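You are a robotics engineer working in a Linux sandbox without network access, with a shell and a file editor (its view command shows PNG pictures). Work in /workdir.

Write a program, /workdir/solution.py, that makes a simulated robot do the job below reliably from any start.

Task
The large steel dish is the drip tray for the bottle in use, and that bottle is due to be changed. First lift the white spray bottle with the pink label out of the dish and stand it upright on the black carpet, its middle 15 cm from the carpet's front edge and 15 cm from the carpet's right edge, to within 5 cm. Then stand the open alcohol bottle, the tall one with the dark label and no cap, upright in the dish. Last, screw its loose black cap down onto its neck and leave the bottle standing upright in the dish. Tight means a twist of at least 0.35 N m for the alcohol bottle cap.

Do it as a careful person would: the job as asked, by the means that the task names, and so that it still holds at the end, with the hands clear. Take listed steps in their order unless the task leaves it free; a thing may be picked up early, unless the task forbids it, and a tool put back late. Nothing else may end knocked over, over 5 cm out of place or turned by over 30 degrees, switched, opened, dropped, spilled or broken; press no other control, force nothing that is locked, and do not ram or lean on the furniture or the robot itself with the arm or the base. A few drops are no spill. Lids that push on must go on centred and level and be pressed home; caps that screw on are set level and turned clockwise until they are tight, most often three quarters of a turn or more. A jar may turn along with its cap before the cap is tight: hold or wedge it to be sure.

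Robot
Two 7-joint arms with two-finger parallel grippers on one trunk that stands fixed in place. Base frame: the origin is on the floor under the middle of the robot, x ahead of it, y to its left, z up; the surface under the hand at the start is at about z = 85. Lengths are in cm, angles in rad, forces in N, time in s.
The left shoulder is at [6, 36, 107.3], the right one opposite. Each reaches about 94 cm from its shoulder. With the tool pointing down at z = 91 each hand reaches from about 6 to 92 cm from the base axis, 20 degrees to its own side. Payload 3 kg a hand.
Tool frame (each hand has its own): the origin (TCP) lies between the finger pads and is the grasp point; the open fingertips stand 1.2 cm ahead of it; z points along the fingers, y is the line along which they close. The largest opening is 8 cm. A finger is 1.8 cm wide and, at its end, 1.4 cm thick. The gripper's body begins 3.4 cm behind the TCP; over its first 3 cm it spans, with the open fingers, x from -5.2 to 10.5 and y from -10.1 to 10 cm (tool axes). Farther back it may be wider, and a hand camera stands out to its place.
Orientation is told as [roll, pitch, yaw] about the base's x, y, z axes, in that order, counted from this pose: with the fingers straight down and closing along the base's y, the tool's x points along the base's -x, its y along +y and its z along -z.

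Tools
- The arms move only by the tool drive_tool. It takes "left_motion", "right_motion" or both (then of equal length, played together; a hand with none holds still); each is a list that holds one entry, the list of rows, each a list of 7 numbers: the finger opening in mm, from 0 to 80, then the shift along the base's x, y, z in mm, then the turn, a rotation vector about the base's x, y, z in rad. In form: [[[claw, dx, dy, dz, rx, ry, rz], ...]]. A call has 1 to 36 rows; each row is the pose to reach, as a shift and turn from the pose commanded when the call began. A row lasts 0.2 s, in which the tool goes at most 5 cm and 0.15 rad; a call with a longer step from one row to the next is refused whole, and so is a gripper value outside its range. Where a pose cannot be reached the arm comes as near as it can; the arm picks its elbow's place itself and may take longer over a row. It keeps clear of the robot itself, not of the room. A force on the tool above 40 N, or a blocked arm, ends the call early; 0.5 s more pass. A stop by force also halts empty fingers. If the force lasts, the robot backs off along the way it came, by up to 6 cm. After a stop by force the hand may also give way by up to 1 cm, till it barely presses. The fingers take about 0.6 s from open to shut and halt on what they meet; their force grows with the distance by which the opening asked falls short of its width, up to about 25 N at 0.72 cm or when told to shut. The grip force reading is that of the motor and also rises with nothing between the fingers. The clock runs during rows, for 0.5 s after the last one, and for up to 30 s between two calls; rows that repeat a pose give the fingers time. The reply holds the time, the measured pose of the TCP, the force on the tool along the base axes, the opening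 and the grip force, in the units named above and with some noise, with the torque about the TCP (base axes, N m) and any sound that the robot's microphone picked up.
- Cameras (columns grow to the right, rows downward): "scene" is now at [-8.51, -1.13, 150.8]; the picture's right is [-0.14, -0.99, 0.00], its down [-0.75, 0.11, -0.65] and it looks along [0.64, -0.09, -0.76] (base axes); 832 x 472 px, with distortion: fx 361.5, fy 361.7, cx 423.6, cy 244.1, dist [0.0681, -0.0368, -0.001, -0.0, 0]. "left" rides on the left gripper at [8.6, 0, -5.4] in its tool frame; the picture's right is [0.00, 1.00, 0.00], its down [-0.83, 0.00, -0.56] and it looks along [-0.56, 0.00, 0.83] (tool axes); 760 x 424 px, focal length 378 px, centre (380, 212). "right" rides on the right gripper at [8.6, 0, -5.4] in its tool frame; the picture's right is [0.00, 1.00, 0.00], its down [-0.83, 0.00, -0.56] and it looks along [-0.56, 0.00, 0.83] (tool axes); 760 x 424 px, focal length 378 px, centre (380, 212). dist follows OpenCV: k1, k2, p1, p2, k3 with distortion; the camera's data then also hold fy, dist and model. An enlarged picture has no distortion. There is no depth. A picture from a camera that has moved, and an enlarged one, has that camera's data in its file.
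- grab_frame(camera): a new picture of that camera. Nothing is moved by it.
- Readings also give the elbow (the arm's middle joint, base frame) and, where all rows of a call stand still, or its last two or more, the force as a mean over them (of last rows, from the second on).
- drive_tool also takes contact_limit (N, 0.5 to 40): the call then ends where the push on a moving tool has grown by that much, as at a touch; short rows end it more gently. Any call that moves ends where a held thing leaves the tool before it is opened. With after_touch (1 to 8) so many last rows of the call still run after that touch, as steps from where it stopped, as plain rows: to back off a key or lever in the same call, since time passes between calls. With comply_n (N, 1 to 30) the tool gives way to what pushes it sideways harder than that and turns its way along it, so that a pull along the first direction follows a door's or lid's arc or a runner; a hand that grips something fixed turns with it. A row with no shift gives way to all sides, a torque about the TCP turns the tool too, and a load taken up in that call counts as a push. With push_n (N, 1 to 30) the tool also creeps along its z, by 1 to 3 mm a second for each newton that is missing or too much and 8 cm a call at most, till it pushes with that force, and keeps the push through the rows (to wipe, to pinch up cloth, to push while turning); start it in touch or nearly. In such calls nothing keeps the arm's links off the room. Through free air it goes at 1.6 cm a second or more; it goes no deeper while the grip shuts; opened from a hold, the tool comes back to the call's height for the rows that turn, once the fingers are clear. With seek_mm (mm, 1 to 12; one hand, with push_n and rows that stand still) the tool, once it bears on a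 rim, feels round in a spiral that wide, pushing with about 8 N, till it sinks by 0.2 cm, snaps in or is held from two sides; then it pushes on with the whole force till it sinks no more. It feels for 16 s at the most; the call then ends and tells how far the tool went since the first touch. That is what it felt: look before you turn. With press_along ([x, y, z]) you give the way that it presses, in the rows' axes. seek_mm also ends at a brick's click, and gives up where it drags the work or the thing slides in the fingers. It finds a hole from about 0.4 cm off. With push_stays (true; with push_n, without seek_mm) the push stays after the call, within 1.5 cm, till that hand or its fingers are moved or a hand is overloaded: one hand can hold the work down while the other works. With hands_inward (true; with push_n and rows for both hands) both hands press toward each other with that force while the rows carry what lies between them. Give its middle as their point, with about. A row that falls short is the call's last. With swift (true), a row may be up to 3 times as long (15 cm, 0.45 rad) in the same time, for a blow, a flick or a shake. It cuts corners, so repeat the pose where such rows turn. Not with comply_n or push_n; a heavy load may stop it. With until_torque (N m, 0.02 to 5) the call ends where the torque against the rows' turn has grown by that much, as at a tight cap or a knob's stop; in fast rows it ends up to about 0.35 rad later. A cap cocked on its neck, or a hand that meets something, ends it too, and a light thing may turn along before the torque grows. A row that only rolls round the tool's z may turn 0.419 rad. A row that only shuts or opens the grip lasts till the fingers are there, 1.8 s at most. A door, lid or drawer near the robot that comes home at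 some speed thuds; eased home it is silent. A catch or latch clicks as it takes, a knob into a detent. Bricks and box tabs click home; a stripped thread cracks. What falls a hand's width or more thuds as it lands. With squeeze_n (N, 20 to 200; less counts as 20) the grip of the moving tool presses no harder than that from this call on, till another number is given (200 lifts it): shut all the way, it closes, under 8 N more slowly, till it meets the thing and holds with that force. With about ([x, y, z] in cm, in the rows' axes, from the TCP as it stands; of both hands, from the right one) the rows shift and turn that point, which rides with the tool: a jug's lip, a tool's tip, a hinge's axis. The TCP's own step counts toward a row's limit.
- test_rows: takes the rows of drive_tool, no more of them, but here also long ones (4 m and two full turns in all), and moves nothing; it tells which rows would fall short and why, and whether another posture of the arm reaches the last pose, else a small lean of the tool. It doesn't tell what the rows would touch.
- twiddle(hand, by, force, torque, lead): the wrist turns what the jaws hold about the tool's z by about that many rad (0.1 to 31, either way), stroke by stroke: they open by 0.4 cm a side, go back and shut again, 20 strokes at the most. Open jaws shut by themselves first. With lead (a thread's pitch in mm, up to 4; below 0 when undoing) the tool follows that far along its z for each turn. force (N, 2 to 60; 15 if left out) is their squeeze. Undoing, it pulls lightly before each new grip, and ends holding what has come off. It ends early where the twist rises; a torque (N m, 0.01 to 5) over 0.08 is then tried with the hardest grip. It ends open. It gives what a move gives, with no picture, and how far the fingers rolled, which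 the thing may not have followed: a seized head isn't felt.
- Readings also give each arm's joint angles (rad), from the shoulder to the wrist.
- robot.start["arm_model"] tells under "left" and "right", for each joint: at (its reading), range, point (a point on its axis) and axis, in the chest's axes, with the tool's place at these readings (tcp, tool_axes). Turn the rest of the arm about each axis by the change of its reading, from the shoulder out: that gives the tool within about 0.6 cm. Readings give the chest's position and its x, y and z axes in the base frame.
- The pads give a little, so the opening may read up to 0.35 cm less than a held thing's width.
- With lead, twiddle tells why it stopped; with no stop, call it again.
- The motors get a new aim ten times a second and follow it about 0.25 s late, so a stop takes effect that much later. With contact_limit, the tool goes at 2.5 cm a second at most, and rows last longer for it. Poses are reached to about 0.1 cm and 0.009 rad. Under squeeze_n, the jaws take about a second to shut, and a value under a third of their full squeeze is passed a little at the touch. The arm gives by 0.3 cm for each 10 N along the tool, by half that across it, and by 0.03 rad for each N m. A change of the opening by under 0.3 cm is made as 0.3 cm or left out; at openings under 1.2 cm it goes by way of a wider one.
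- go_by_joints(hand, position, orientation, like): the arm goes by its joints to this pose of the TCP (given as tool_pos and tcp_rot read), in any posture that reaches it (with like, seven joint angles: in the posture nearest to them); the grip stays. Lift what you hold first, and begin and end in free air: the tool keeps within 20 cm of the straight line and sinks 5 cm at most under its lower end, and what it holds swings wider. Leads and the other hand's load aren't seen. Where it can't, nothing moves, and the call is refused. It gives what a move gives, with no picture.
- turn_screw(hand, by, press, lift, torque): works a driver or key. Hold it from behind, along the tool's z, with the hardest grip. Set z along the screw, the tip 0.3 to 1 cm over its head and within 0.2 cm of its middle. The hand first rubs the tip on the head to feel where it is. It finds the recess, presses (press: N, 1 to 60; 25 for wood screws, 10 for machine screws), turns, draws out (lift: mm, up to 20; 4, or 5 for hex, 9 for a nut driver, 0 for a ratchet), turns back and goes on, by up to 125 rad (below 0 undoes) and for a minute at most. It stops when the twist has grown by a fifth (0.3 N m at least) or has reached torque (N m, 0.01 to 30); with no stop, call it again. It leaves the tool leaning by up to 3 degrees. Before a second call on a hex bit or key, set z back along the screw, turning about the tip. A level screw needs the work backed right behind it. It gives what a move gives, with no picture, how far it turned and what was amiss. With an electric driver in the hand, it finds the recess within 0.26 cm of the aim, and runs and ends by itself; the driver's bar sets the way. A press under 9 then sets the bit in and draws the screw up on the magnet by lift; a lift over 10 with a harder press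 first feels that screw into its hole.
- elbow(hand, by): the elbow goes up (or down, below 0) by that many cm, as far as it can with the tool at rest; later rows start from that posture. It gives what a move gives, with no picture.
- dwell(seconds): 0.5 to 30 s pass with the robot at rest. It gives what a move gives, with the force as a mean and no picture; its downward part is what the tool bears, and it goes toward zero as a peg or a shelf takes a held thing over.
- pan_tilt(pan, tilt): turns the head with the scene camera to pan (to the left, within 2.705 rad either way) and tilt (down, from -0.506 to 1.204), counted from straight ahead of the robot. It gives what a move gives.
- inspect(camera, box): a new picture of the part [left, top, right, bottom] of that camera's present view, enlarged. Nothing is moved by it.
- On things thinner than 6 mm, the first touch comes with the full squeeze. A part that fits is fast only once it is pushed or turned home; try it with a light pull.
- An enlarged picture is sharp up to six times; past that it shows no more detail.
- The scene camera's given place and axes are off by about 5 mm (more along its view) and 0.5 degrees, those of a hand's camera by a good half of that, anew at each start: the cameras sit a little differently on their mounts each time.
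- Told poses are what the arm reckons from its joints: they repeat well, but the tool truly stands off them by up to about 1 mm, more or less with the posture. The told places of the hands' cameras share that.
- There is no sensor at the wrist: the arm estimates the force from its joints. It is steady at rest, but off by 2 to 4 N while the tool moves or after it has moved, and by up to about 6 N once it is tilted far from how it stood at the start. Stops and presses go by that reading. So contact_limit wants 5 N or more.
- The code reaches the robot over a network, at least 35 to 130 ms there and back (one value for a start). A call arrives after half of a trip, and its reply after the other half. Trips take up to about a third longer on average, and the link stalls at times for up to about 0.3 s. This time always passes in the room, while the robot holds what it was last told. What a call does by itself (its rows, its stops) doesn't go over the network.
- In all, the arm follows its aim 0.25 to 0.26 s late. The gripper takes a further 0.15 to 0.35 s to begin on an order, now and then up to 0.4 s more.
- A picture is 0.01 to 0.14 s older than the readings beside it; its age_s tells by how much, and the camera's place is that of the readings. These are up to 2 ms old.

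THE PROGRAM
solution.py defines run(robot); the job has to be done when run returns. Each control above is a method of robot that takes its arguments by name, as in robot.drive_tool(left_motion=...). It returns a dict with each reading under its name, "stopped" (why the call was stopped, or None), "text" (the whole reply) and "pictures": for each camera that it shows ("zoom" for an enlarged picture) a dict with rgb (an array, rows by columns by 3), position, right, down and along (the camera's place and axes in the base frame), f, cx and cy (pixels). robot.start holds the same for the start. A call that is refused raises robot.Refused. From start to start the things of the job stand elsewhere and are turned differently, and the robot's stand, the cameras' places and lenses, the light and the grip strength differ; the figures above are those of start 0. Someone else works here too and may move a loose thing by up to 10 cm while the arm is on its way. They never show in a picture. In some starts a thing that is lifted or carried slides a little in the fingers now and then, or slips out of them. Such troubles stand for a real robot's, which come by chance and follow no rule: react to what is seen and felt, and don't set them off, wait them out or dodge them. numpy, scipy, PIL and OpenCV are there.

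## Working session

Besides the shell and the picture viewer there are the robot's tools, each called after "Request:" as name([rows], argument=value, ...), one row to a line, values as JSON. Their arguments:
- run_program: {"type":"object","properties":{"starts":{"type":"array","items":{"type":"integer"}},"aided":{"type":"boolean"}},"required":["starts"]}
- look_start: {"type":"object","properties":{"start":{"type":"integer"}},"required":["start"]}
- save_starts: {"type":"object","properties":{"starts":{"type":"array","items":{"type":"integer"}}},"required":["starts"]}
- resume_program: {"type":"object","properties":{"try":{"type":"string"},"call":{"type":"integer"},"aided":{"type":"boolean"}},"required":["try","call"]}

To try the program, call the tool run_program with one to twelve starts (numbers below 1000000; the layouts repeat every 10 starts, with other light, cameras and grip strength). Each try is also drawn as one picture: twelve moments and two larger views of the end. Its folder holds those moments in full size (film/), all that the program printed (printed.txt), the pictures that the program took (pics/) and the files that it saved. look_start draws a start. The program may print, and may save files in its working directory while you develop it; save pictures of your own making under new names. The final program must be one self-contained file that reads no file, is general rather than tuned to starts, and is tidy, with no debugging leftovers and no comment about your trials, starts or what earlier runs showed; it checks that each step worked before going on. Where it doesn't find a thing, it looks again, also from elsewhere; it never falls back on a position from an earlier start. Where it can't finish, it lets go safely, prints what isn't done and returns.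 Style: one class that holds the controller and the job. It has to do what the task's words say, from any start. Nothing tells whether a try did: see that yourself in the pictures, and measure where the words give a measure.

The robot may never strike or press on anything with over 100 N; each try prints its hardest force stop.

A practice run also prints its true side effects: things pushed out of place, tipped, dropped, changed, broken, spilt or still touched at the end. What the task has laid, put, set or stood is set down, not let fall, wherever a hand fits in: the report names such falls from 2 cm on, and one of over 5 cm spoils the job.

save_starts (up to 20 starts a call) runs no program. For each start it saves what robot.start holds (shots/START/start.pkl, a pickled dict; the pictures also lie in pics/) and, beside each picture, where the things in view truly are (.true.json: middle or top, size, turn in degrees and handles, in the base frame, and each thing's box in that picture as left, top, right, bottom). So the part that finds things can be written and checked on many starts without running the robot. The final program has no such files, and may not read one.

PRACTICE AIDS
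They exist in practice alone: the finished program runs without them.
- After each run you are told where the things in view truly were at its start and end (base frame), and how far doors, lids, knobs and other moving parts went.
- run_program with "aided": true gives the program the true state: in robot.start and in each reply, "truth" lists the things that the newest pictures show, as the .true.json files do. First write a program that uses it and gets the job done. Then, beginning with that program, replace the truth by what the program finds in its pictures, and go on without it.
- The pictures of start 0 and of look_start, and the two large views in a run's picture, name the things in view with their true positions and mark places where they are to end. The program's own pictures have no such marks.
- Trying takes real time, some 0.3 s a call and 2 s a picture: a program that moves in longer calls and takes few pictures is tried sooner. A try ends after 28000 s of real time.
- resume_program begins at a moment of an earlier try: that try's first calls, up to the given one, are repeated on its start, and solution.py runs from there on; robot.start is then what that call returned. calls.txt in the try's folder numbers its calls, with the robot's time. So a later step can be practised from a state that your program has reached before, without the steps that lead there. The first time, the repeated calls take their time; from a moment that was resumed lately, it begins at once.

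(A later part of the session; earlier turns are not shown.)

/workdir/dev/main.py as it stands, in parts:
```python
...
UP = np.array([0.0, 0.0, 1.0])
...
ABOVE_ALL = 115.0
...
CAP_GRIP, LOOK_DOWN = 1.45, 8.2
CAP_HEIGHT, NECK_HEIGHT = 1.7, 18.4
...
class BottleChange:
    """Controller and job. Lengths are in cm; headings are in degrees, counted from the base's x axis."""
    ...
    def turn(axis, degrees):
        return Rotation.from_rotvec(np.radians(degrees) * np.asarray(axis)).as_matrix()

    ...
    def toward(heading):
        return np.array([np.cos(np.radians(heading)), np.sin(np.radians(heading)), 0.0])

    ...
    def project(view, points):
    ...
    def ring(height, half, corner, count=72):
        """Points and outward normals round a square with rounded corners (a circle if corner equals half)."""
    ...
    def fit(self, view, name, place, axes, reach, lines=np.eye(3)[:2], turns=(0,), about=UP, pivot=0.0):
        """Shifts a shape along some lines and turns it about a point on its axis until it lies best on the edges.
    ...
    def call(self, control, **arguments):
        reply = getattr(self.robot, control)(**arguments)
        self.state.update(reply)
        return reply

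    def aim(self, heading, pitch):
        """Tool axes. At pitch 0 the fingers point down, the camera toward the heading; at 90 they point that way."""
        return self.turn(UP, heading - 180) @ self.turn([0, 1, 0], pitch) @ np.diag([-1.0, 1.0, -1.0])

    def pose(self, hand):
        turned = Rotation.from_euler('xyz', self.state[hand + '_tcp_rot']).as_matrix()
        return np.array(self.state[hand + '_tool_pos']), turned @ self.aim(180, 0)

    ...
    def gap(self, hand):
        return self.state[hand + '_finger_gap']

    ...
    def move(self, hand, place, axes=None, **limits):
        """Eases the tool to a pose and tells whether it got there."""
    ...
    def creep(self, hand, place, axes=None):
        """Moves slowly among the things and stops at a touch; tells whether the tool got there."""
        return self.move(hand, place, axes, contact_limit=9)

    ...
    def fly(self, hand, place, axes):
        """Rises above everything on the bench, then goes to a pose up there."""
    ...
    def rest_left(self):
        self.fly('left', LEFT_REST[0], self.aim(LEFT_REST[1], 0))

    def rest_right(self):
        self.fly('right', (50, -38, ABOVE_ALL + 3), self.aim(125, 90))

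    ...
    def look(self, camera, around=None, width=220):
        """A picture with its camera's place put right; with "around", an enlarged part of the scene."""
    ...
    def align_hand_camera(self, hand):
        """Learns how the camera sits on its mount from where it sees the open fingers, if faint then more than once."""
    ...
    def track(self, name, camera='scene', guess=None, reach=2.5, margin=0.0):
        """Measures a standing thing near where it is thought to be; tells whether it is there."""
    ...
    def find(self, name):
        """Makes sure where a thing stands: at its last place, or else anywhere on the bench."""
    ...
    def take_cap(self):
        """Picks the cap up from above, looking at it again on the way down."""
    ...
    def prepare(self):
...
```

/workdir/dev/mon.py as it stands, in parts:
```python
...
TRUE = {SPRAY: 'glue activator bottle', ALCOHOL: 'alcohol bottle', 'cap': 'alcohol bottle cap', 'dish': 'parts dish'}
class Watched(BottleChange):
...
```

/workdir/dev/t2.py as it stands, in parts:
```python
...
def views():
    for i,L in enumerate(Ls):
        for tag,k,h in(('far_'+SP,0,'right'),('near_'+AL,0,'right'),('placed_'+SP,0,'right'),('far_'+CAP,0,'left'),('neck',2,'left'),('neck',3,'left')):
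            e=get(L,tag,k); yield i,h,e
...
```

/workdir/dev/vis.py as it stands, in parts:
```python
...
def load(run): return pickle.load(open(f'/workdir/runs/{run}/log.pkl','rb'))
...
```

Request:
run_program(starts=[60,61,62,63,64,65,66,67,68,69,70,71], aided=false)

```text
start 60: the program ran to its end; ended at 290 s after 170 calls; force stops 0; side effects: none; picture: runs/026_start60/film.png
truly, at the start (base frame, cm): glue activator bottle middle [35.2, -20.0, 95.6], turned -90.0 degrees; black bench carpet top [64.0, 5.0, 85.6], turned -90.0 degrees; alcohol bottle middle [33.6, 2.9, 94.2], turned 76.0 degrees; parts dish top [35.2, -20.0, 86.4], turned -90.0 degrees; activator spray button middle [35.2, -20.0, 105.9], slid to -0.0 (shut 0.0, open 0.4); steel parts dish middle [35.2, -20.0, 87.1], turned -90.0 degrees; alcohol bottle cap middle [35.0, 15.0, 85.8], turned -90.0 degrees; cored solder wire middle [77.6, -34.9, 85.1], turned -87.0 degrees; soldering iron middle [83.5, -37.8, 88.9], turned -90.0 degrees; single coil pickup middle [81.5, -9.6, 86.3], turned -82.0 degrees; soldering iron cradle middle [83.5, -39.8, 87.3], turned -90.0 degrees; amplifier fuse middle [79.0, -4.0, 85.9], turned -20.0 degrees
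truly, at the end (base frame, cm): glue activator bottle middle [63.4, -1.4, 94.8], turned -118.0 degrees; black bench carpet top [64.0, 5.0, 85.6], turned -90.0 degrees; alcohol bottle middle [35.0, -20.0, 95.6], turned 116.0 degrees; parts dish top [35.2, -20.0, 86.4], turned -90.0 degrees; alcohol bottle cap middle [35.0, -20.0, 104.3], turned 4.0 degrees; steel parts dish middle [35.2, -20.0, 87.1], turned -90.0 degrees; activator spray button middle [63.4, -1.4, 105.1], slid to -0.0 (shut 0.0, open 0.4); cored solder wire middle [77.6, -34.9, 85.1], turned -87.0 degrees; soldering iron middle [83.5, -37.8, 88.9], turned -90.0 degrees
truly, parts that move: activator spray button slides from 0 (shut) to 4 (open) mm: -0 at the start, -0 to -0 on the way, -0 at the end; multimeter dial turns from 0 (shut) to 180 (open) degrees: 0 at the start, 0 to 0 on the way, 0 at the end
Done.

start 61: the program ran to its end; ended at 279 s after 157 calls; force stops 0; side effects: none; picture: runs/026_start61/film.png
truly, at the start (base frame, cm): glue activator bottle middle [35.2, -25.0, 95.6], turned -90.0 degrees; black bench carpet top [64.0, 0.0, 85.6], turned -90.0 degrees; alcohol bottle middle [35.1, -12.8, 94.2], turned 58.0 degrees; parts dish top [35.2, -25.0, 86.4], turned -90.0 degrees; activator spray button middle [35.2, -25.0, 105.9], slid to -0.0 (shut 0.0, open 0.4); steel parts dish middle [35.2, -25.0, 87.1], turned -90.0 degrees; amplifier fuse middle [79.0, -9.0, 85.9], turned -20.0 degrees; test lead middle [85.5, 9.9, 86.3]; multimeter dial middle [90.8, -1.1, 89.1], turned to 0.0 degrees (shut 0.0, open 180.0); test lead plug middle [91.7, 10.8, 88.8], turned -110.0 degrees; single coil pickup middle [81.5, -14.6, 86.3], turned -82.0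 degrees; test lead plug middle [92.2, 12.1, 88.8], turned -110.0 degrees
truly, at the end (base frame, cm): glue activator bottle middle [62.7, -6.8, 94.8], turned -118.0 degrees; black bench carpet top [64.0, 0.0, 85.6], turned -90.0 degrees; alcohol bottle middle [35.0, -25.1, 95.6], turned 20.0 degrees; parts dish top [35.2, -25.0, 86.4], turned -90.0 degrees; alcohol bottle cap middle [35.0, -25.1, 104.3], turned 3.0 degrees; activator spray button middle [62.7, -6.8, 105.1], slid to -0.0 (shut 0.0, open 0.4); steel parts dish middle [35.2, -25.0, 87.1], turned -90.0 degrees; cored solder wire middle [77.6, -39.9, 85.1], turned -87.0 degrees; soldering iron middle [83.5, -42.8, 88.9], turned -90.0 degrees
truly, parts that move: activator spray button slides from 0 (shut) to 4 (open) mm: -0 at the start, -0 to -0 on the way, -0 at the end; multimeter dial turns from 0 (shut) to 180 (open) degrees: 0 at the start, 0 to 0 on the way, 0 at the end
Done.

start 62: the program ran to its end; ended at 284 s after 165 calls; force stops 0; side effects: none; picture: runs/026_start62/film.png
truly, at the start (base frame, cm): glue activator bottle middle [40.2, -20.0, 95.6], turned -90.0 degrees; black bench carpet top [69.0, 5.0, 85.6], turned -90.0 degrees; alcohol bottle middle [41.8, -1.4, 94.2], turned -106.0 degrees; parts dish top [40.2, -20.0, 86.4], turned -90.0 degrees; activator spray button middle [40.2, -20.0, 105.9], slid to -0.0 (shut 0.0, open 0.4); steel parts dish middle [40.2, -20.0, 87.1], turned -90.0 degrees; test lead middle [90.5, 14.9, 86.3]; alcohol bottle cap middle [40.0, 15.0, 85.8], turned -90.0 degrees; amplifier fuse middle [84.0, -4.0, 85.9], turned -20.0 degrees; test lead plug middle [96.7, 15.8, 88.8], turned -110.0 degrees; test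 lead plug middle [97.2, 17.1, 88.8], turned -110.0 degrees; multimeter dial middle [95.8, 3.9, 89.1], turned to 0.0 degrees (shut 0.0, open 180.0); test lead middle [95.5, 18.6, 86.5]; cored solder wire middle [82.6, -34.9, 85.1], turned -87.0 degrees
truly, at the end (base frame, cm): glue activator bottle middle [68.2, -1.5, 94.8], turned -118.0 degrees; black bench carpet top [69.0, 5.0, 85.6], turned -90.0 degrees; alcohol bottle middle [40.0, -20.1, 95.6], turned -60.0 degrees; parts dish top [40.2, -20.0, 86.4], turned -90.0 degrees; alcohol bottle cap middle [40.0, -20.1, 104.3], turned 5.0 degrees; steel parts dish middle [40.2, -20.0, 87.1], turned -90.0 degrees; activator spray button middle [68.2, -1.5, 105.1], slid to -0.0 (shut 0.0, open 0.4)
truly, parts that move: activator spray button slides from 0 (shut) to 4 (open) mm: -0 at the start, -0 to -0 on the way, -0 at the end; multimeter dial turns from 0 (shut) to 180 (open) degrees: 0 at the start, 0 to 0 on the way, 0 at the end
Done.

start 63: the program ran to its end; ended at 295 s after 165 calls; force stops 0; side effects: none; picture: runs/026_start63/film.png
truly, at the start (base frame, cm): glue activator bottle middle [35.2, -20.0, 95.6], turned -90.0 degrees; black bench carpet top [64.0, 5.0, 85.6], turned -90.0 degrees; alcohol bottle middle [34.2, 1.3, 94.2], turned -150.0 degrees; parts dish top [35.2, -20.0, 86.4], turned -90.0 degrees; activator spray button middle [35.2, -20.0, 105.9], slid to -0.0 (shut 0.0, open 0.4); test lead middle [85.5, 14.9, 86.3]; test lead plug middle [91.7, 15.8, 88.8], turned -110.0 degrees; test lead plug middle [92.2, 17.1, 88.8], turned -110.0 degrees; cored solder wire middle [77.7, -34.9, 85.1], turned -87.0 degrees; soldering iron middle [83.5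, -37.8, 88.9], turned -90.0 degrees; test lead middle [90.5, 18.6, 86.5]; multimeter dial middle [90.8, 3.9, 89.1], turned to 0.0 degrees (shut 0.0, open 180.0); amplifier fuse middle [79.0, -4.0, 85.9], turned -20.0 degrees; steel parts dish middle [35.2, -20.0, 87.1], turned -90.0 degrees; multimeter middle [92.4, 8.4, 87.1], turned -110.0 degrees; test probe middle [95.9, 14.8, 89.1], turned -110.0 degrees
truly, at the end (base frame, cm): glue activator bottle middle [62.6, -1.4, 94.8], turned -118.0 degrees; black bench carpet top [64.0, 5.0, 85.6], turned -90.0 degrees; alcohol bottle middle [35.0, -20.2, 95.6], turned -157.0 degrees; parts dish top [35.2, -20.0, 86.4], turned -90.0 degrees; alcohol bottle cap middle [35.0, -20.2, 104.3], turned -10.0 degrees; steel parts dish middle [35.2, -20.0, 87.1], turned -90.0 degrees; activator spray button middle [62.6, -1.4, 105.1], slid to -0.0 (shut 0.0, open 0.4); cored solder wire middle [77.7, -34.9, 85.1], turned -87.0 degrees; soldering iron middle [83.5, -37.8, 88.9], turned -90.0 degrees
truly, parts that move: activator spray button slides from 0 (shut) to 4 (open) mm: -0 at the start, -0 to -0 on the way, -0 at the end; multimeter dial turns from 0 (shut) to 180 (open) degrees: 0 at the start, 0 to 0 on the way, 0 at the end
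Done.

start 64: the program ran to its end; ended at 316 s after 178 calls; force stops 0; side effects: none; picture: runs/026_start64/film.png
truly, at the start (base frame, cm): glue activator bottle middle [40.2, -20.0, 95.6], turned -90.0 degrees; black bench carpet top [69.0, 5.0, 85.6], turned -90.0 degrees; alcohol bottle middle [42.3, 9.0, 94.2], turned 73.0 degrees; parts dish top [40.2, -20.0, 86.4], turned -90.0 degrees; activator spray button middle [40.2, -20.0, 105.9], slid to -0.0 (shut 0.0, open 0.4); steel parts dish middle [40.2, -20.0, 87.1], turned -90.0 degrees
truly, at the end (base frame, cm): glue activator bottle middle [67.9, -1.6, 94.8], turned -118.0 degrees; black bench carpet top [69.0, 5.0, 85.6], turned -90.0 degrees; alcohol bottle middle [40.2, -20.1, 95.6], turned 117.0 degrees; parts dish top [40.2, -20.0, 86.4], turned -90.0 degrees; alcohol bottle cap middle [40.2, -20.1, 104.3], turned 5.0 degrees; steel parts dish middle [40.2, -20.0, 87.1], turned -90.0 degrees; activator spray button middle [67.9, -1.6, 105.1], slid to -0.0 (shut 0.0, open 0.4)
truly, parts that move: activator spray button slides from 0 (shut) to 4 (open) mm: -0 at the start, -0 to -0 on the way, -0 at the end; multimeter dial turns from 0 (shut) to 180 (open) degrees: 0 at the start, 0 to 0 on the way, 0 at the end
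Done.

start 65: the program ran to its end; ended at 289 s after 157 calls; force stops 0; side effects: none; picture: runs/026_start65/film.png
truly, at the start (base frame, cm): glue activator bottle middle [45.2, -20.0, 95.6], turned -90.0 degrees; black bench carpet top [74.0, 5.0, 85.6], turned -90.0 degrees; alcohol bottle middle [45.8, -7.5, 94.2], turned 170.0 degrees; parts dish top [45.2, -20.0, 86.4], turned -90.0 degrees; activator spray button middle [45.2, -20.0, 105.9], slid to -0.0 (shut 0.0, open 0.4); alcohol bottle cap middle [45.0, 15.0, 85.8], turned -90.0 degrees; steel parts dish middle [45.2, -20.0, 87.1], turned -90.0 degrees
truly, at the end (base frame, cm): glue activator bottle middle [71.9, -1.4, 94.8], turned -118.0 degrees; black bench carpet top [74.0, 5.0, 85.6], turned -90.0 degrees; alcohol bottle middle [44.8, -20.1, 95.6], turned -158.0 degrees; parts dish top [45.2, -20.0, 86.4], turned -90.0 degrees; alcohol bottle cap middle [44.8, -20.1, 104.3], turned 0.0 degrees; steel parts dish middle [45.2, -20.0, 87.1], turned -90.0 degrees; activator spray button middle [71.9, -1.4, 105.1], slid to -0.0 (shut 0.0, open 0.4)
truly, parts that move: activator spray button slides from 0 (shut) to 4 (open) mm: -0 at the start, -0 to -0 on the way, -0 at the end; multimeter dial turns from 0 (shut) to 180 (open) degrees: 0 at the start, 0 to 0 on the way, 0 at the end
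Done.

start 66: the program ran to its end; ended at 311 s after 189 calls; force stops 0; side effects: none; picture: runs/026_start66/film.png
truly, at the start (base frame, cm): glue activator bottle middle [40.2, -25.0, 95.6], turned -90.0 degrees; black bench carpet top [69.0, 0.0, 85.6], turned -90.0 degrees; alcohol bottle middle [39.6, -4.7, 94.2], turned 60.0 degrees; parts dish top [40.2, -25.0, 86.4], turned -90.0 degrees; activator spray button middle [40.2, -25.0, 105.9], slid to -0.0 (shut 0.0, open 0.4); alcohol bottle cap middle [40.0, 10.0, 85.8], turned -90.0 degrees; steel parts dish middle [40.2, -25.0, 87.1], turned -90.0 degrees; cored solder wire middle [82.7, -39.9, 85.1], turned -87.0 degrees; soldering iron middle [88.5, -42.8, 88.9], turned -90.0 degrees
truly, at the end (base frame, cm): glue activator bottle middle [67.9, -6.4, 94.8], turned -115.0 degrees; black bench carpet top [69.0, 0.0, 85.6], turned -90.0 degrees; alcohol bottle middle [40.1, -25.2, 95.6], turned 19.0 degrees; parts dish top [40.2, -25.0, 86.4], turned -90.0 degrees; alcohol bottle cap middle [40.1, -25.2, 104.3], turned 18.0 degrees; steel parts dish middle [40.2, -25.0, 87.1], turned -90.0 degrees; activator spray button middle [67.9, -6.4, 105.1], slid to -0.0 (shut 0.0, open 0.4)
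truly, parts that move: activator spray button slides from 0 (shut) to 4 (open) mm: -0 at the start, -0 to -0 on the way, -0 at the end; multimeter dial turns from 0 (shut) to 180 (open) degrees: 0 at the start, 0 to 0 on the way, 0 at the end
Done.

start 67: the program ran to its end; ended at 295 s after 166 calls; force stops 0; side effects: none; picture: runs/026_start67/film.png
truly, at the start (base frame, cm): glue activator bottle middle [40.2, -20.0, 95.6], turned -90.0 degrees; black bench carpet top [69.0, 5.0, 85.6], turned -90.0 degrees; alcohol bottle middle [40.1, 8.9, 94.2], turned -16.0 degrees; parts dish top [40.2, -20.0, 86.4], turned -90.0 degrees; activator spray button middle [40.2, -20.0, 105.9], slid to -0.0 (shut 0.0, open 0.4); steel parts dish middle [40.2, -20.0, 87.1], turned -90.0 degrees; alcohol bottle cap middle [40.0, 15.0, 85.8], turned -90.0 degrees
truly, at the end (base frame, cm): glue activator bottle middle [67.6, -1.1, 94.8], turned -116.0 degrees; black bench carpet top [69.0, 5.0, 85.6], turned -90.0 degrees; alcohol bottle middle [40.2, -19.8, 95.6], turned 24.0 degrees; parts dish top [40.2, -20.0, 86.4], turned -90.0 degrees; alcohol bottle cap middle [40.2, -19.8, 104.3], turned -9.0 degrees; steel parts dish middle [40.2, -20.0, 87.1], turned -90.0 degrees; activator spray button middle [67.6, -1.1, 105.1], slid to -0.0 (shut 0.0, open 0.4)
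truly, parts that move: activator spray button slides from 0 (shut) to 4 (open) mm: -0 at the start, -0 to -0 on the way, -0 at the end; multimeter dial turns from 0 (shut) to 180 (open) degrees: 0 at the start, 0 to 0 on the way, 0 at the end
Done.

start 68: the program ran to its end; ended at 317 s after 185 calls; force stops 0; side effects: none; picture: runs/026_start68/film.png
truly, at the start (base frame, cm): glue activator bottle middle [45.2, -20.0, 95.6], turned -90.0 degrees; black bench carpet top [74.0, 5.0, 85.6], turned -90.0 degrees; alcohol bottle middle [46.3, -1.9, 94.2], turned 148.0 degrees; parts dish top [45.2, -20.0, 86.4], turned -90.0 degrees; activator spray button middle [45.2, -20.0, 105.9], slid to -0.0 (shut 0.0, open 0.4); steel parts dish middle [45.2, -20.0, 87.1], turned -90.0 degrees; alcohol bottle cap middle [45.0, 15.0, 85.8], turned -90.0 degrees
truly, at the end (base frame, cm): glue activator bottle middle [72.3, -1.7, 94.8], turned -118.0 degrees; black bench carpet top [74.0, 5.0, 85.6], turned -90.0 degrees; alcohol bottle middle [45.1, -19.9, 95.6], turned 105.0 degrees; parts dish top [45.2, -20.0, 86.4], turned -90.0 degrees; alcohol bottle cap middle [45.1, -19.9, 104.3], turned -3.0 degrees; steel parts dish middle [45.2, -20.0, 87.1], turned -90.0 degrees; activator spray button middle [72.3, -1.7, 105.1], slid to -0.0 (shut 0.0, open 0.4)
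truly, parts that move: activator spray button slides from 0 (shut) to 4 (open) mm: -0 at the start, -0 to -0 on the way, -0 at the end; multimeter dial turns from 0 (shut) to 180 (open) degrees: 0 at the start, 0 to 0 on the way, 0 at the end
Done.

start 69: the program ran to its end; ended at 295 s after 163 calls; force stops 0; side effects: none; picture: runs/026_start69/film.png
truly, at the start (base frame, cm): glue activator bottle middle [45.2, -20.0, 95.6], turned -90.0 degrees; black bench carpet top [74.0, 5.0, 85.6], turned -90.0 degrees; alcohol bottle middle [43.8, -0.4, 94.2], turned 69.0 degrees; parts dish top [45.2, -20.0, 86.4], turned -90.0 degrees; activator spray button middle [45.2, -20.0, 105.9], slid to -0.0 (shut 0.0, open 0.4); alcohol bottle cap middle [45.0, 15.0, 85.8], turned -90.0 degrees; steel parts dish middle [45.2, -20.0, 87.1], turned -90.0 degrees
truly, at the end (base frame, cm): glue activator bottle middle [72.3, -1.5, 94.8], turned -118.0 degrees; black bench carpet top [74.0, 5.0, 85.6], turned -90.0 degrees; alcohol bottle middle [44.9, -20.4, 95.6], turned 28.0 degrees; parts dish top [45.2, -20.0, 86.4], turned -90.0 degrees; alcohol bottle cap middle [44.9, -20.4, 104.3], turned 2.0 degrees; steel parts dish middle [45.2, -20.0, 87.1], turned -90.0 degrees; activator spray button middle [72.3, -1.5, 105.1], slid to -0.0 (shut 0.0, open 0.4)
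truly, parts that move: activator spray button slides from 0 (shut) to 4 (open) mm: -0 at the start, -0 to -0 on the way, -0 at the end; multimeter dial turns from 0 (shut) to 180 (open) degrees: 0 at the start, 0 to 0 on the way, 0 at the end
Done.

start 70: the program ran to its end; ended at 310 s after 185 calls; force stops 0; side effects: none; picture: runs/026_start70/film.png
truly, at the start (base frame, cm): glue activator bottle middle [35.2, -20.0, 95.6], turned -90.0 degrees; black bench carpet top [64.0, 5.0, 85.6], turned -90.0 degrees; alcohol bottle middle [33.6, 2.9, 94.2], turned 76.0 degrees; parts dish top [35.2, -20.0, 86.4], turned -90.0 degrees; activator spray button middle [35.2, -20.0, 105.9], slid to -0.0 (shut 0.0, open 0.4); soldering iron middle [83.5, -37.8, 88.9], turned -90.0 degrees; cored solder wire middle [77.7, -34.9, 85.1], turned -87.0 degrees; alcohol bottle cap middle [35.0, 15.0, 85.8], turned -90.0 degrees
truly, at the end (base frame, cm): glue activator bottle middle [62.8, -1.6, 94.8], turned -130.0 degrees; black bench carpet top [64.0, 5.0, 85.6], turned -90.0 degrees; alcohol bottle middle [35.2, -20.1, 95.6], turned 114.0 degrees; parts dish top [35.2, -20.0, 86.4], turned -90.0 degrees; alcohol bottle cap middle [35.2, -20.1, 104.3], turned -3.0 degrees; steel parts dish middle [35.2, -20.0, 87.1], turned -90.0 degrees; activator spray button middle [62.8, -1.6, 105.1], slid to -0.0 (shut 0.0, open 0.4); cored solder wire middle [77.7, -34.9, 85.1], turned -87.0 degrees; soldering iron middle [83.5, -37.8, 88.9], turned -90.0 degrees
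truly, parts that move: activator spray button slides from 0 (shut) to 4 (open) mm: -0 at the start, -0 to -0 on the way, -0 at the end; multimeter dial turns from 0 (shut) to 180 (open) degrees: 0 at the start, 0 to 0 on the way, 0 at the end; soldering heat dial turns from -120 (shut) to 120 (open) degrees: -0 at the start, -0 to -0 on the way, -0 at the end
Done.

start 71: the program ran to its end; ended at 272 s after 157 calls; force stops 0; side effects: none; picture: runs/026_start71/film.png
truly, at the start (base frame, cm): glue activator bottle middle [35.2, -25.0, 95.6], turned -90.0 degrees; black bench carpet top [64.0, 0.0, 85.6], turned -90.0 degrees; alcohol bottle middle [35.1, -12.8, 94.2], turned 58.0 degrees; parts dish top [35.2, -25.0, 86.4], turned -90.0 degrees; activator spray button middle [35.2, -25.0, 105.9], slid to -0.0 (shut 0.0, open 0.4); steel parts dish middle [35.2, -25.0, 87.1], turned -90.0 degrees; amplifier fuse middle [79.0, -9.0, 85.9], turned -20.0 degrees; alcohol bottle cap middle [35.0, 10.0, 85.8], turned -90.0 degrees
truly, at the end (base frame, cm): glue activator bottle middle [62.4, -6.5, 94.8], turned -118.0 degrees; black bench carpet top [64.0, 0.0, 85.6], turned -90.0 degrees; alcohol bottle middle [35.4, -25.0, 95.6], turned 19.0 degrees; parts dish top [35.2, -25.0, 86.4], turned -90.0 degrees; alcohol bottle cap middle [35.4, -25.0, 104.3], turned 13.0 degrees; activator spray button middle [62.4, -6.5, 105.1], slid to -0.0 (shut 0.0, open 0.4); steel parts dish middle [35.2, -25.0, 87.1], turned -90.0 degrees; cored solder wire middle [77.7, -39.9, 85.1], turned -87.0 degrees; soldering iron middle [83.5, -42.8, 88.9], turned -90.0 degrees
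truly, parts that move: activator spray button slides from 0 (shut) to 4 (open) mm: -0 at the start, -0 to -0 on the way, -0 at the end; multimeter dial turns from 0 (shut) to 180 (open) degrees: 0 at the start, 0 to 0 on the way, 0 at the end
Done.
```

```bash
cd /workdir; for d in runs/026_*; do echo -n "$d: "; cat $d/events.txt | tr '\n' '|' | sed -E "s/grasp \('([a-z]+) bottle',\)/g-\1/g" | cut -c1-300; echo; done; grep -n -E "fit .*score 0\.[0-3]" runs/026_*/diag.txt | grep -v "fit cap.*" | cut -c1-130 | head -20
```

```text
runs/026_start60: 24 g-spray|70 g-alcohol|110 g-alcohol|127 take_cap ()|149 twist 0.55|170 calls t=289.0|

runs/026_start61: 24 g-spray|66 g-alcohol|97 g-alcohol|114 take_cap ()|136 twist 0.60|157 calls t=278.3|

runs/026_start62: 24 g-spray|70 g-alcohol|105 g-alcohol|122 take_cap ()|144 twist 0.66|165 calls t=282.7|

runs/026_start63: 24 g-spray|70 g-alcohol|105 g-alcohol|122 take_cap ()|144 twist 0.57|165 calls t=293.8|

runs/026_start64: 24 g-spray|76 g-alcohol|115 g-alcohol|132 take_cap ()|158 twist 0.45|178 calls t=314.9|

runs/026_start65: 24 g-spray|66 g-alcohol|95 g-alcohol|112 take_cap ()|137 twist 0.49|157 calls t=287.9|

runs/026_start66: 25 g-spray|45 g-spray|91 g-alcohol|126 g-alcohol|143 take_cap ()|168 twist 0.55|189 calls t=310.0|

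runs/026_start67: 24 g-spray|68 g-alcohol|107 g-alcohol|124 take_cap ()|146 twist 0.64|166 calls t=294.5|

runs/026_start68: 24 g-spray|66 g-alcohol|103 g-alcohol|120 take_cap ()|125 heard: thud|125 stopped in row 6 (left hand): the held thing left the tool; the commanded pose is now the measured one|134 put_cap_back ()|145 take_cap ()|165 twist 0.58|185 calls t=315.9|

runs/026_start69: 24 g-spray|66 g-alcohol|101 g-alcohol|118 take_cap ()|143 twist 0.59|163 calls t=293.8|

runs/026_start70: 24 g-spray|56 g-spray|90 g-alcohol|125 g-alcohol|142 take_cap ()|164 twist 0.68|185 calls t=309.2|

runs/026_start71: 24 g-spray|66 g-alcohol|97 g-alcohol|114 take_cap ()|136 twist 0.64|157 calls t=271.4|

runs/026_start64/diag.txt:107:63     fit spray bottle [68.32 -1.06 85.6 ] yaw 0 lean 0.0 score 0.28 cpu 0.1
runs/026_start64/diag.txt:108:65     fit spray bottle [68.31 -1.1  85.6 ] yaw 0 lean 0.0 score 0.26 cpu 0.1
runs/026_start66/diag.txt:13:8   fit dish [29.37 15.58 85.  ] yaw 0 lean 0.0 score 0.12 cpu 0.1
```

```bash
cd /workdir; sed -n '/^120 *\] take_cap/,/^145 *\] take_cap/p' runs/026_start68/diag.txt | cut -c1-135; grep -B1 -A12 "^12[0-9] *\. drive_tool left.*gap 3" runs/019_start39/diag.txt | head -0; sed -n '/^14[0-6] /p' runs/019_start39/diag.txt | cut -c1-135 | head -20
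```

```text
120  ] take_cap None
121  . drive_tool left t 182.6 [45.08 14.88 90.47] gap 3.25 F [-0.5, -0.6, -1.0] M -0.01 0.19 q [ 0.5 -0.  -0.   2.6 -0.   0.6  0.5]
121  [ watch_cap
122   fit cap [45.07 14.88 89.05] yaw 0 lean 0.4 score 0.52 cpu 0.1
122  ] watch_cap True
123  . drive_tool left t 185.7 [ 45.13  14.91 112.93] gap 3.25 F [-0.2, -0.6, -0.4] M 0.0 0.24 q [ 0.6 -0.4 -0.1  2.3 -0.   1.2  0.5]
123  [ watch_cap
124   fit cap [ 45.11  14.91 111.52] yaw 0 lean 0.3 score 0.28 cpu 0.1
124  ] watch_cap True
125  . drive_tool left t 187.3 [ 45.07   7.38 112.98] gap 1.93 F [-1.2, 0.0, -1.3] M -0.18 0.21 q [ 0.6 -0.2  0.   2.2 -0.   1.2  0.6]
125     > heard: thud
125     > stopped in row 6 (left hand): the held thing left the tool; the commanded pose is now the measured one
125  [ watch_cap
125  ] watch_cap False
125  [ put_cap_back
126   . drive_tool left t 188.7 [ 45.08  14.81 113.03] gap 0.0 F [-0.5, -1.4, -0.5] M -0.16 0.03 q [ 0.5 -0.4 -0.   2.3 -0.   1.2  0.5]
127   . drive_tool left t 191.8 [45.11 14.89 88.98] gap 0.0 F [-0.1, 0.1, -0.5] M 0.08 0.07 q [ 0.5  0.  -0.   2.6  0.   0.5  0.5]
128   . drive_tool left t 195.9 [45.14 14.92 86.25] gap 0.0 F [-0.4, 0.5, -0.5] M -0.09 0.07 q [ 0.5  0.1 -0.   2.6  0.   0.4  0.5]
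129   . drive_tool left t 197.3 [45.13 14.92 86.25] gap 0.0 F [-0.4, 0.5, -0.5] M -0.1 0.07 q [ 0.5  0.1 -0.   2.6  0.   0.4  0.5]
130   . drive_tool left t 199.0 [45.13 14.92 86.25] gap 0.4 F [-0.4, 0.5, -0.4] M -0.09 0.08 q [ 0.5  0.1 -0.   2.6  0.   0.4  0.5]
131   . drive_tool left t 200.4 [45.14 14.92 86.25] gap 0.61 F [-0.5, 0.5, -0.5] M -0.1 0.06 q [ 0.5  0.1 -0.   2.6  0.   0.4  0.5]
132   . drive_tool left t 202.0 [45.13 14.92 86.25] gap 1.09 F [-0.5, 0.5, -0.5] M -0.1 0.07 q [ 0.5  0.1 -0.   2.6  0.   0.4  0.5]
133   . drive_tool left t 203.9 [45.13 14.92 86.25] gap 5.44 F [-0.5, 0.5, -0.5] M -0.1 0.06 q [ 0.5  0.1 -0.   2.6  0.   0.4  0.5]
134   . drive_tool left t 207.5 [ 45.11  14.92 114.95] gap 8.0 F [-0.3, 0.6, -1.7] M -0.31 0.12 q [ 0.5 -0.4 -0.   2.3 -0.   1.2  0.5]
134  ] put_cap_back None
134  [ take_cap
134   [ find cap
135    fit cap [44.91  6.82 85.  ] yaw 0 lean 0.0 score 0.12 cpu 0.1
137    fit cap [46.41 21.83 85.  ] yaw 0 lean 0.0 score 0.88 cpu 0.1
137   ] find None
138   . drive_tool left t 209.4 [ 46.36  21.87 114.99] gap 8.0 F [1.1, -0.8, -0.4] M 0.02 0.18 q [ 0.5 -0.4 -0.1  2.3 -0.1  1.3  0.4]
139   fit cap [47.02 21.74 85.  ] yaw 0 lean 0.0 score 0.86 cpu 0.1
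140   . drive_tool left t 218.2 [47.08 21.7  94.94] gap 5.5 F [-0.1, -0.5, -1.2] M -0.03 0.11 q [ 0.5 -0.1 -0.1  2.6 -0.   0.7  0.3]
141   fit cap [46.87 21.76 85.  ] yaw 0 lean 0.0 score 0.9 cpu 0.1
142   . drive_tool left t 221.1 [46.92 21.7  89.44] gap 5.5 F [0.1, 0.4, -1.3] M 0.01 0.19 q [ 0.5 -0.  -0.1  2.6  0.   0.5  0.3]
143   fit cap [46.78 21.79 85.  ] yaw 0 lean 0.0 score 0.82 cpu 0.1
144   . drive_tool left t 223.0 [46.86 21.75 86.42] gap 5.5 F [0.4, -0.1, -0.2] M 0.01 0.16 q [ 0.5  0.1 -0.1  2.6  0.   0.4  0.3]
145   . drive_tool left t 224.8 [46.85 21.75 86.42] gap 3.21 F [0.5, 0.0, -0.3] M 0.03 0.18 q [ 0.5  0.1 -0.1  2.6  0.   0.4  0.3]
145  ] take_cap None
140   . drive_tool left t 208.8 [44.97 14.95 89.41] gap 5.5 F [-0.6, 2.9, 3.7] M 0.1 -0.19 q [ 0.2  0.   0.3  2.6 -0.   0.5  0.5]
141   fit cap [44.96 14.95 85.  ] yaw 0 lean 0.0 score 0.74 err [-0.04 -0.05  0.05] cpu 0.1
142   . drive_tool left t 210.7 [45.03 14.89 86.54] gap 5.5 F [-0.8, 1.1, 0.6] M 0.19 -0.22 q [ 0.2  0.1  0.3  2.6 -0.1  0.5  0.5]
143   . drive_tool left t 212.5 [45.02 14.9  86.49] gap 3.22 F [-0.9, 1.5, 0.3] M 0.17 -0.22 q [ 0.2  0.1  0.3  2.6 -0.1  0.5  0.5]
143  ] take_cap None
143  !! move cap 235 [39.35  6.64 85.  ]
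143  [ put_cap_back
144   . drive_tool left t 216.0 [ 45.03  14.9  115.  ] gap 3.22 F [-1.3, 1.7, -0.8] M -0.08 -0.27 q [ 0.2 -0.4  0.2  2.2  0.1  1.3  0.4
145   . drive_tool left t 217.6 [ 39.39   6.76 113.05] gap 0.0 F [0.7, 1.1, -1.5] M -0.01 -0.28 q [ 0.3 -0.4  0.4  2.3  0.1  1.2  0.6]
145      > heard: thud
145      > stopped in row 6 (left hand): the held thing left the tool; the commanded pose is now the measured one
145   !! CHANGE cap left [-0.4  1.  25.5] tilt 0 z 86.1
146   . drive_tool left t 220.8 [39.35  6.65 88.98] gap 0.0 F [-3.1, 1.9, 2.2] M 0.17 -0.34 q [ 0.3  0.   0.4  2.6 -0.   0.5  0.7]
146   !! CHANGE cap left [ -0.   0. -23.] tilt 0 z 85.0
```

```bash
cd /workdir/dev; cat > e7.py <<'EOF'
def run(robot):
    w = Watched(robot); w.prepare(); w.rest_right(); rng = np.random.default_rng(int(robot.start['pictures']['scene']['rgb'].sum()))
    for i in range(5):
        w.take_cap()
        p = np.array([w.place['dish'][0] + 2, 26, 108.0])
        w.move('left', np.r_[w.pose('left')[0][:2], 108]); w.move('left', p, w.turn(w.toward(rng.uniform(0, 360)), rng.uniform(0, 8)) @ w.aim(180, 0))
        g = 10 * w.gap('left')
        w.call('drive_tool', left_motion=[[[0 if k < 2 else g + 4, 0, -10 * k, 0, 0, 0, 0] for k in range(1, 9)]])
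        w.holding['left'] = None; w.opening['left'] = 80.0; w.call('dwell', seconds=3); w.rest_left(); w.T.pop(TRUE['cap'], None); w.look('scene'); w.look('left')
        t = w.T.get(TRUE['cap']); print(i, t and (np.round(np.array(t['centre']) - p, 1).tolist(), t['tilt']))
        if not t or t['tilt'] > 5: break
EOF
cat main.py mon.py e7.py > ../solution.py
```

```text
(no output)
```

Request:
run_program(starts=[1,11,21,6,16], aided=true)

```text
start 1: the program ran to its end; ended at 94 s after 62 calls; force stops 0; side effects: alcohol/cap tipped; alcohol/cap was dropped, not set down; picture: runs/027_start1/film.png
truly, at the start (base frame, cm): glue activator bottle middle [35.2, -25.0, 95.6], turned -90.0 degrees; black bench carpet top [64.0, 0.0, 85.6], turned -90.0 degrees; alcohol bottle middle [35.1, -12.8, 94.2], turned 58.0 degrees; parts dish top [35.2, -25.0, 86.4], turned -90.0 degrees; activator spray button middle [35.2, -25.0, 105.9], slid to -0.0 (shut 0.0, open 0.4); steel parts dish middle [35.2, -25.0, 87.1], turned -90.0 degrees; alcohol bottle cap middle [35.0, 10.0, 85.8], turned -90.0 degrees
truly, at the end (base frame, cm): glue activator bottle middle [35.2, -25.0, 95.6], turned -90.0 degrees; black bench carpet top [64.0, 0.0, 85.6], turned -90.0 degrees; alcohol bottle middle [35.1, -12.8, 94.2], turned 58.0 degrees; parts dish top [35.2, -25.0, 86.4], turned -90.0 degrees; activator spray button middle [35.2, -25.0, 105.9], slid to -0.0 (shut 0.0, open 0.4); steel parts dish middle [35.2, -25.0, 87.1], turned -90.0 degrees; alcohol bottle cap middle [36.9, 28.5, 85.8], turned 89.0 degrees; cored solder wire middle [77.7, -39.9, 85.1], turned -87.0 degrees; soldering iron middle [83.5, -42.8, 88.9], turned -90.0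 degrees
truly, parts that move: activator spray button slides from 0 (shut) to 4 (open) mm: -0 at the start, -0 to -0 on the way, -0 at the end
0 ([0.1, -3.2, -22.2], 0)
1 ([-0.0, 2.5, -22.2], 180)

start 11: the program ran to its end; ended at 51 s after 31 calls; force stops 0; side effects: alcohol/cap tipped; picture: runs/027_start11/film.png
truly, at the start (base frame, cm): glue activator bottle middle [35.2, -25.0, 95.6], turned -90.0 degrees; black bench carpet top [64.0, 0.0, 85.6], turned -90.0 degrees; alcohol bottle middle [35.1, -12.8, 94.2], turned 58.0 degrees; parts dish top [35.2, -25.0, 86.4], turned -90.0 degrees; activator spray button middle [35.2, -25.0, 105.9], slid to -0.0 (shut 0.0, open 0.4); amplifier fuse middle [79.0, -9.0, 85.9], turned -20.0 degrees; steel parts dish middle [35.2, -25.0, 87.1], turned -90.0 degrees; single coil pickup middle [81.5, -14.6, 86.3], turned -82.0 degrees; alcohol bottle cap middle [35.0, 10.0, 85.8], turned -90.0 degrees; test lead middle [85.5, 9.9, 86.3]
truly, at the end (base frame, cm): glue activator bottle middle [35.2, -25.0, 95.6], turned -90.0 degrees; black bench carpet top [64.0, 0.0, 85.6], turned -90.0 degrees; alcohol bottle middle [35.1, -12.8, 94.2], turned 58.0 degrees; parts dish top [35.2, -25.0, 86.4], turned -90.0 degrees; activator spray button middle [35.2, -25.0, 105.9], slid to -0.0 (shut 0.0, open 0.4); steel parts dish middle [35.2, -25.0, 87.1], turned -90.0 degrees; cored solder wire middle [77.6, -39.9, 85.1], turned -87.0 degrees; alcohol bottle cap middle [40.2, 14.1, 85.8], turned 40.0 degrees; soldering iron middle [83.5, -42.8, 88.9], turned -90.0 degrees
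truly, parts that move: activator spray button slides from 0 (shut) to 4 (open) mm: -0 at the start, -0 to -0 on the way, -0 at the end
0 ([2.3, -11.9, -22.2], 180)

start 21: the program ran to its end; ended at 81 s after 53 calls; force stops 0; side effects: alcohol/cap tipped; alcohol/cap was dropped, not set down; picture: runs/027_start21/film.png
truly, at the start (base frame, cm): glue activator bottle middle [35.2, -25.0, 95.6], turned -90.0 degrees; black bench carpet top [64.0, 0.0, 85.6], turned -90.0 degrees; alcohol bottle middle [35.1, -12.8, 94.2], turned 58.0 degrees; parts dish top [35.2, -25.0, 86.4], turned -90.0 degrees; activator spray button middle [35.2, -25.0, 105.9], slid to -0.0 (shut 0.0, open 0.4); steel parts dish middle [35.2, -25.0, 87.1], turned -90.0 degrees
truly, at the end (base frame, cm): glue activator bottle middle [35.2, -25.0, 95.6], turned -90.0 degrees; black bench carpet top [64.0, 0.0, 85.6], turned -90.0 degrees; alcohol bottle middle [35.1, -12.8, 94.2], turned 58.0 degrees; parts dish top [35.2, -25.0, 86.4], turned -90.0 degrees; activator spray button middle [35.2, -25.0, 105.9], slid to -0.0 (shut 0.0, open 0.4); steel parts dish middle [35.2, -25.0, 87.1], turned -90.0 degrees; alcohol bottle cap middle [39.6, 23.7, 85.8], turned -81.0 degrees; cored solder wire middle [77.7, -39.9, 85.1], turned -87.0 degrees; soldering iron middle [83.5, -42.8, 88.9], turned -90.0 degrees
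truly, parts that move: activator spray button slides from 0 (shut) to 4 (open) mm: -0 at the start, -0 to -0 on the way, -0 at the end
0 ([0.0, -2.1, -22.2], 0)
1 ([3.1, -2.3, -22.2], 180)

start 6: the program ran to its end; ended at 82 s after 51 calls; force stops 0; side effects: alcohol/cap tipped; alcohol/cap was dropped, not set down; picture: runs/027_start6/film.png
truly, at the start (base frame, cm): glue activator bottle middle [40.2, -25.0, 95.6], turned -90.0 degrees; black bench carpet top [69.0, 0.0, 85.6], turned -90.0 degrees; alcohol bottle middle [39.6, -4.7, 94.2], turned 60.0 degrees; parts dish top [40.2, -25.0, 86.4], turned -90.0 degrees; activator spray button middle [40.2, -25.0, 105.9], slid to -0.0 (shut 0.0, open 0.4); steel parts dish middle [40.2, -25.0, 87.1], turned -90.0 degrees; alcohol bottle cap middle [40.0, 10.0, 85.8], turned -90.0 degrees
truly, at the end (base frame, cm): glue activator bottle middle [40.2, -25.0, 95.6], turned -90.0 degrees; black bench carpet top [69.0, 0.0, 85.6], turned -90.0 degrees; alcohol bottle middle [39.6, -4.7, 94.2], turned 60.0 degrees; parts dish top [40.2, -25.0, 86.4], turned -90.0 degrees; activator spray button middle [40.2, -25.0, 105.9], slid to -0.0 (shut 0.0, open 0.4); steel parts dish middle [40.2, -25.0, 87.1], turned -90.0 degrees; alcohol bottle cap middle [36.6, 21.8, 85.8], turned -64.0 degrees
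truly, parts that move: activator spray button slides from 0 (shut) to 4 (open) mm: -0 at the start, -0 to -0 on the way, -0 at the end
0 ([-0.1, -2.4, -22.2], 0)
1 ([-6.0, -4.2, -22.2], 180)

start 16: the program ran to its end; ended at 49 s after 34 calls; force stops 0; side effects: alcohol/cap tipped; picture: runs/027_start16/film.png
truly, at the start (base frame, cm): glue activator bottle middle [40.2, -25.0, 95.6], turned -90.0 degrees; black bench carpet top [69.0, 0.0, 85.6], turned -90.0 degrees; alcohol bottle middle [39.6, -4.7, 94.2], turned 60.0 degrees; parts dish top [40.2, -25.0, 86.4], turned -90.0 degrees; activator spray button middle [40.2, -25.0, 105.9], slid to -0.0 (shut 0.0, open 0.4); alcohol bottle cap middle [40.0, 10.0, 85.8], turned -90.0 degrees; steel parts dish middle [40.2, -25.0, 87.1], turned -90.0 degrees; cored solder wire middle [82.7, -39.9, 85.1], turned -87.0 degrees
truly, at the end (base frame, cm): glue activator bottle middle [40.2, -25.0, 95.6], turned -90.0 degrees; black bench carpet top [69.0, 0.0, 85.6], turned -90.0 degrees; alcohol bottle middle [39.6, -4.7, 94.2], turned 60.0 degrees; parts dish top [40.2, -25.0, 86.4], turned -90.0 degrees; activator spray button middle [40.2, -25.0, 105.9], slid to -0.0 (shut 0.0, open 0.4); steel parts dish middle [40.2, -25.0, 87.1], turned -90.0 degrees; alcohol bottle cap middle [33.8, 23.2, 85.8], turned 13.0 degrees
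truly, parts that move: activator spray button slides from 0 (shut) to 4 (open) mm: -0 at the start, -0 to -0 on the way, -0 at the end
0 ([-7.7, -2.8, -22.2], 180)
```

```bash
cd /workdir/dev; tail -2 ../runs/027_start11/calls.txt; tail -1 ../runs/027_start16/calls.txt; cat > e8.py <<'EOF'
import pickle
def run(robot):
    w = Watched(robot); w.call('grab_frame', camera='left'); w.align_hand_camera('left'); w.look('scene'); w.find('cap'); tool = w.aim(180, 0); views = []
    w.fly('left', np.r_[w.place['cap'][:2], ABOVE_ALL], tool); w.track('cap', 'left'); w.opening['left'] = 55.0
    for h in (CAP_HEIGHT + LOOK_DOWN, CAP_GRIP + 3):
        w.creep('left', w.place['cap'] + h * UP, tool); w.track('cap', 'left'); views.append((w.look('left'), w.place['cap']))
    pickle.dump(views, open('views.pkl', 'wb'))
    out = []
    for v, p in views:
        c = w.project(v, p + UP).astype(int); out.append(cv2.resize(v['rgb'][c[1] - 90:c[1] + 90, c[0] - 90:c[0] + 90], None, fx=2, fy=2))
    cv2.imwrite('capviews.png', np.hstack(out)[..., ::-1])
EOF
cat main.py mon.py e8.py > ../solution.py
```

```text
30 50.9 s grab_frame
31 51.0 s grab_frame
34 49.2 s grab_frame
```

Request:
resume_program(try="027_start11", call=31, aided=true)

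```text
start 11: the program ran to its end; ended at 68 s after 13 calls; force stops 0; side effects: alcohol/cap tipped; picture: runs/028_start11/film.png
truly, at the start (base frame, cm): glue activator bottle middle [35.2, -25.0, 95.6], turned -90.0 degrees; black bench carpet top [64.0, 0.0, 85.6], turned -90.0 degrees; alcohol bottle middle [35.1, -12.8, 94.2], turned 58.0 degrees; parts dish top [35.2, -25.0, 86.4], turned -90.0 degrees; activator spray button middle [35.2, -25.0, 105.9], slid to -0.0 (shut 0.0, open 0.4); amplifier fuse middle [79.0, -9.0, 85.9], turned -20.0 degrees; steel parts dish middle [35.2, -25.0, 87.1], turned -90.0 degrees; single coil pickup middle [81.5, -14.6, 86.3], turned -82.0 degrees; alcohol bottle cap middle [35.0, 10.0, 85.8], turned -90.0 degrees; test lead middle [85.5, 9.9, 86.3]
truly, at the end (base frame, cm): glue activator bottle middle [35.2, -25.0, 95.6], turned -90.0 degrees; black bench carpet top [64.0, 0.0, 85.6], turned -90.0 degrees; alcohol bottle middle [35.1, -12.8, 94.2], turned 58.0 degrees; parts dish top [35.2, -25.0, 86.4], turned -90.0 degrees; alcohol bottle cap middle [40.2, 14.1, 85.8], turned 40.0 degrees; activator spray button middle [35.2, -25.0, 105.9], slid to -0.0 (shut 0.0, open 0.4); steel parts dish middle [35.2, -25.0, 87.1], turned -90.0 degrees; cored solder wire middle [77.6, -39.9, 85.1], turned -87.0 degrees; soldering iron middle [83.5, -42.8, 88.9], turned -90.0 degrees
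truly, parts that move: activator spray button slides from 0 (shut) to 4 (open) mm: -0 at the start, -0 to -0 on the way, -0 at the end
```

```bash
cd /workdir; ls runs/026_start68/pics | sed -n 1,400p | grep left | tr '\n' ' ' | cut -c1-600; python - <<'EOF'
import cv2, numpy as np, glob
a = cv2.imread('runs/028_start11/capviews.png')
g = np.uint8(255 * (a / 255.) ** 0.5)
cv2.imwrite('/workdir/dev/v_flip.png', np.vstack([a, g]))
EOF
```

```text
000_left.json 000_left.png 005_left.json 005_left.png 128_left.json 128_left.png 131_left.json 131_left.png 133_left.json 133_left.png 137_left.json 137_left.png 140_left.json 140_left.png 142_left.json 142_left.png 146_left.json 146_left.png 149_left.json 149_left.png 166_left.json 166_left.png 168_left.json 168_left.png 171_left.json 171_left.png 175_left.json 175_left.png 177_left.json 177_left.png 180_left.json 180_left.png 
```

View /workdir/dev/v_flip.png

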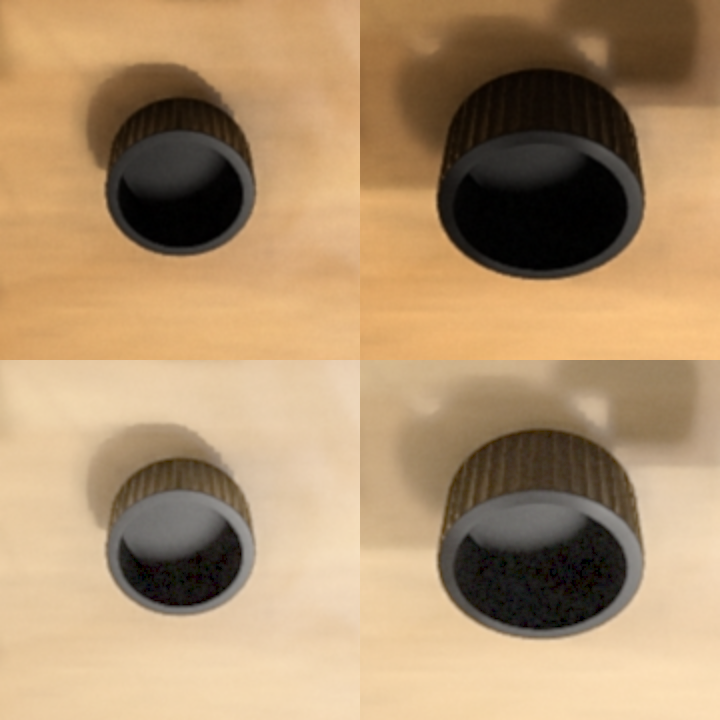

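```bash
cd /workdir/dev; cat > t_flip.py <<'EOF'
import glob, json, re, pickle, cv2, numpy as np, sys
sys.path.insert(0, '.'); from main import *
B = BottleChange.__new__(BottleChange); B.done = set()
def ratio(view, place):
    def light(radii):
        pts = np.vstack([B.ring(CAP_HEIGHT, r, r)[0] for r in radii])
        c, r = B.project(view, place + pts).astype(int).T
        return view['rgb'][r, c].mean(1)
    return np.percentile(light((0.5, 0.8, 1.1)), 30), np.median(light((1.5,)))
for v, p in pickle.load(open('../runs/028_start11/views.pkl', 'rb')): print('flipped', ratio(v, p))
out = []; crops = []
for d in sorted(glob.glob('../runs/02[46]_*')):
    pics = sorted(glob.glob(d + '/pics/*_left.json'))
    for f in pics:
        j = json.load(open(f)); v = {k: np.array(x) if isinstance(x, list) else x for k, x in j.items()}
        if 'position' not in v: print(j); break
        if not 99 < v['position'][2] < 101.5: continue
        v['rgb'] = cv2.imread(f[:-4] + 'png')[..., ::-1].copy()
        guess = np.r_[v['position'][:2] + [8.6, 0], 85.0]
        p, _, s = B.fit(v, 'cap', guess, np.eye(3), 1.5)
        a, b = ratio(v, p); out.append((round(s, 2), round(a), round(b)))
        c = B.project(v, p + UP).astype(int); crops.append(v['rgb'][c[1] - 50:c[1] + 50, c[0] - 50:c[0] + 50])
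print(out)
cv2.imwrite('v_up.png', np.vstack([np.hstack(crops[i:i + 8]) for i in (0, 8, 16)])[..., ::-1])
EOF
python t_flip.py
```

```text
flipped (np.float64(1.6666666666666667), np.float64(57.83333333333333))
flipped (np.float64(1.6666666666666667), np.float64(44.83333333333333))
[(np.float64(0.89), 68, 65), (np.float64(0.88), 61, 59), (np.float64(0.88), 60, 55), (np.float64(0.85), 67, 66), (np.float64(0.81), 53, 56), (np.float64(0.85), 52, 52), (np.float64(0.55), 59, 100), (np.float64(0.68), 65, 101), (np.float64(0.59), 51, 79), (np.float64(0.81), 51, 50), (np.float64(0.82), 59, 58), (np.float64(0.76), 50, 51), (np.float64(0.83), 63, 67), (np.float64(0.84), 58, 56), (np.float64(0.86), 64, 53), (np.float64(0.87), 55, 52), (np.float64(0.67), 53, 79), (np.float64(0.8), 60, 51), (np.float64(0.78), 55, 60), (np.float64(0.85), 55, 54), (np.float64(0.64), 53, 52), (np.float64(0.66), 51, 52), (np.float64(0.85), 44, 45), (np.float64(0.84), 53, 53), (np.float64(0.78), 51, 60)]
```

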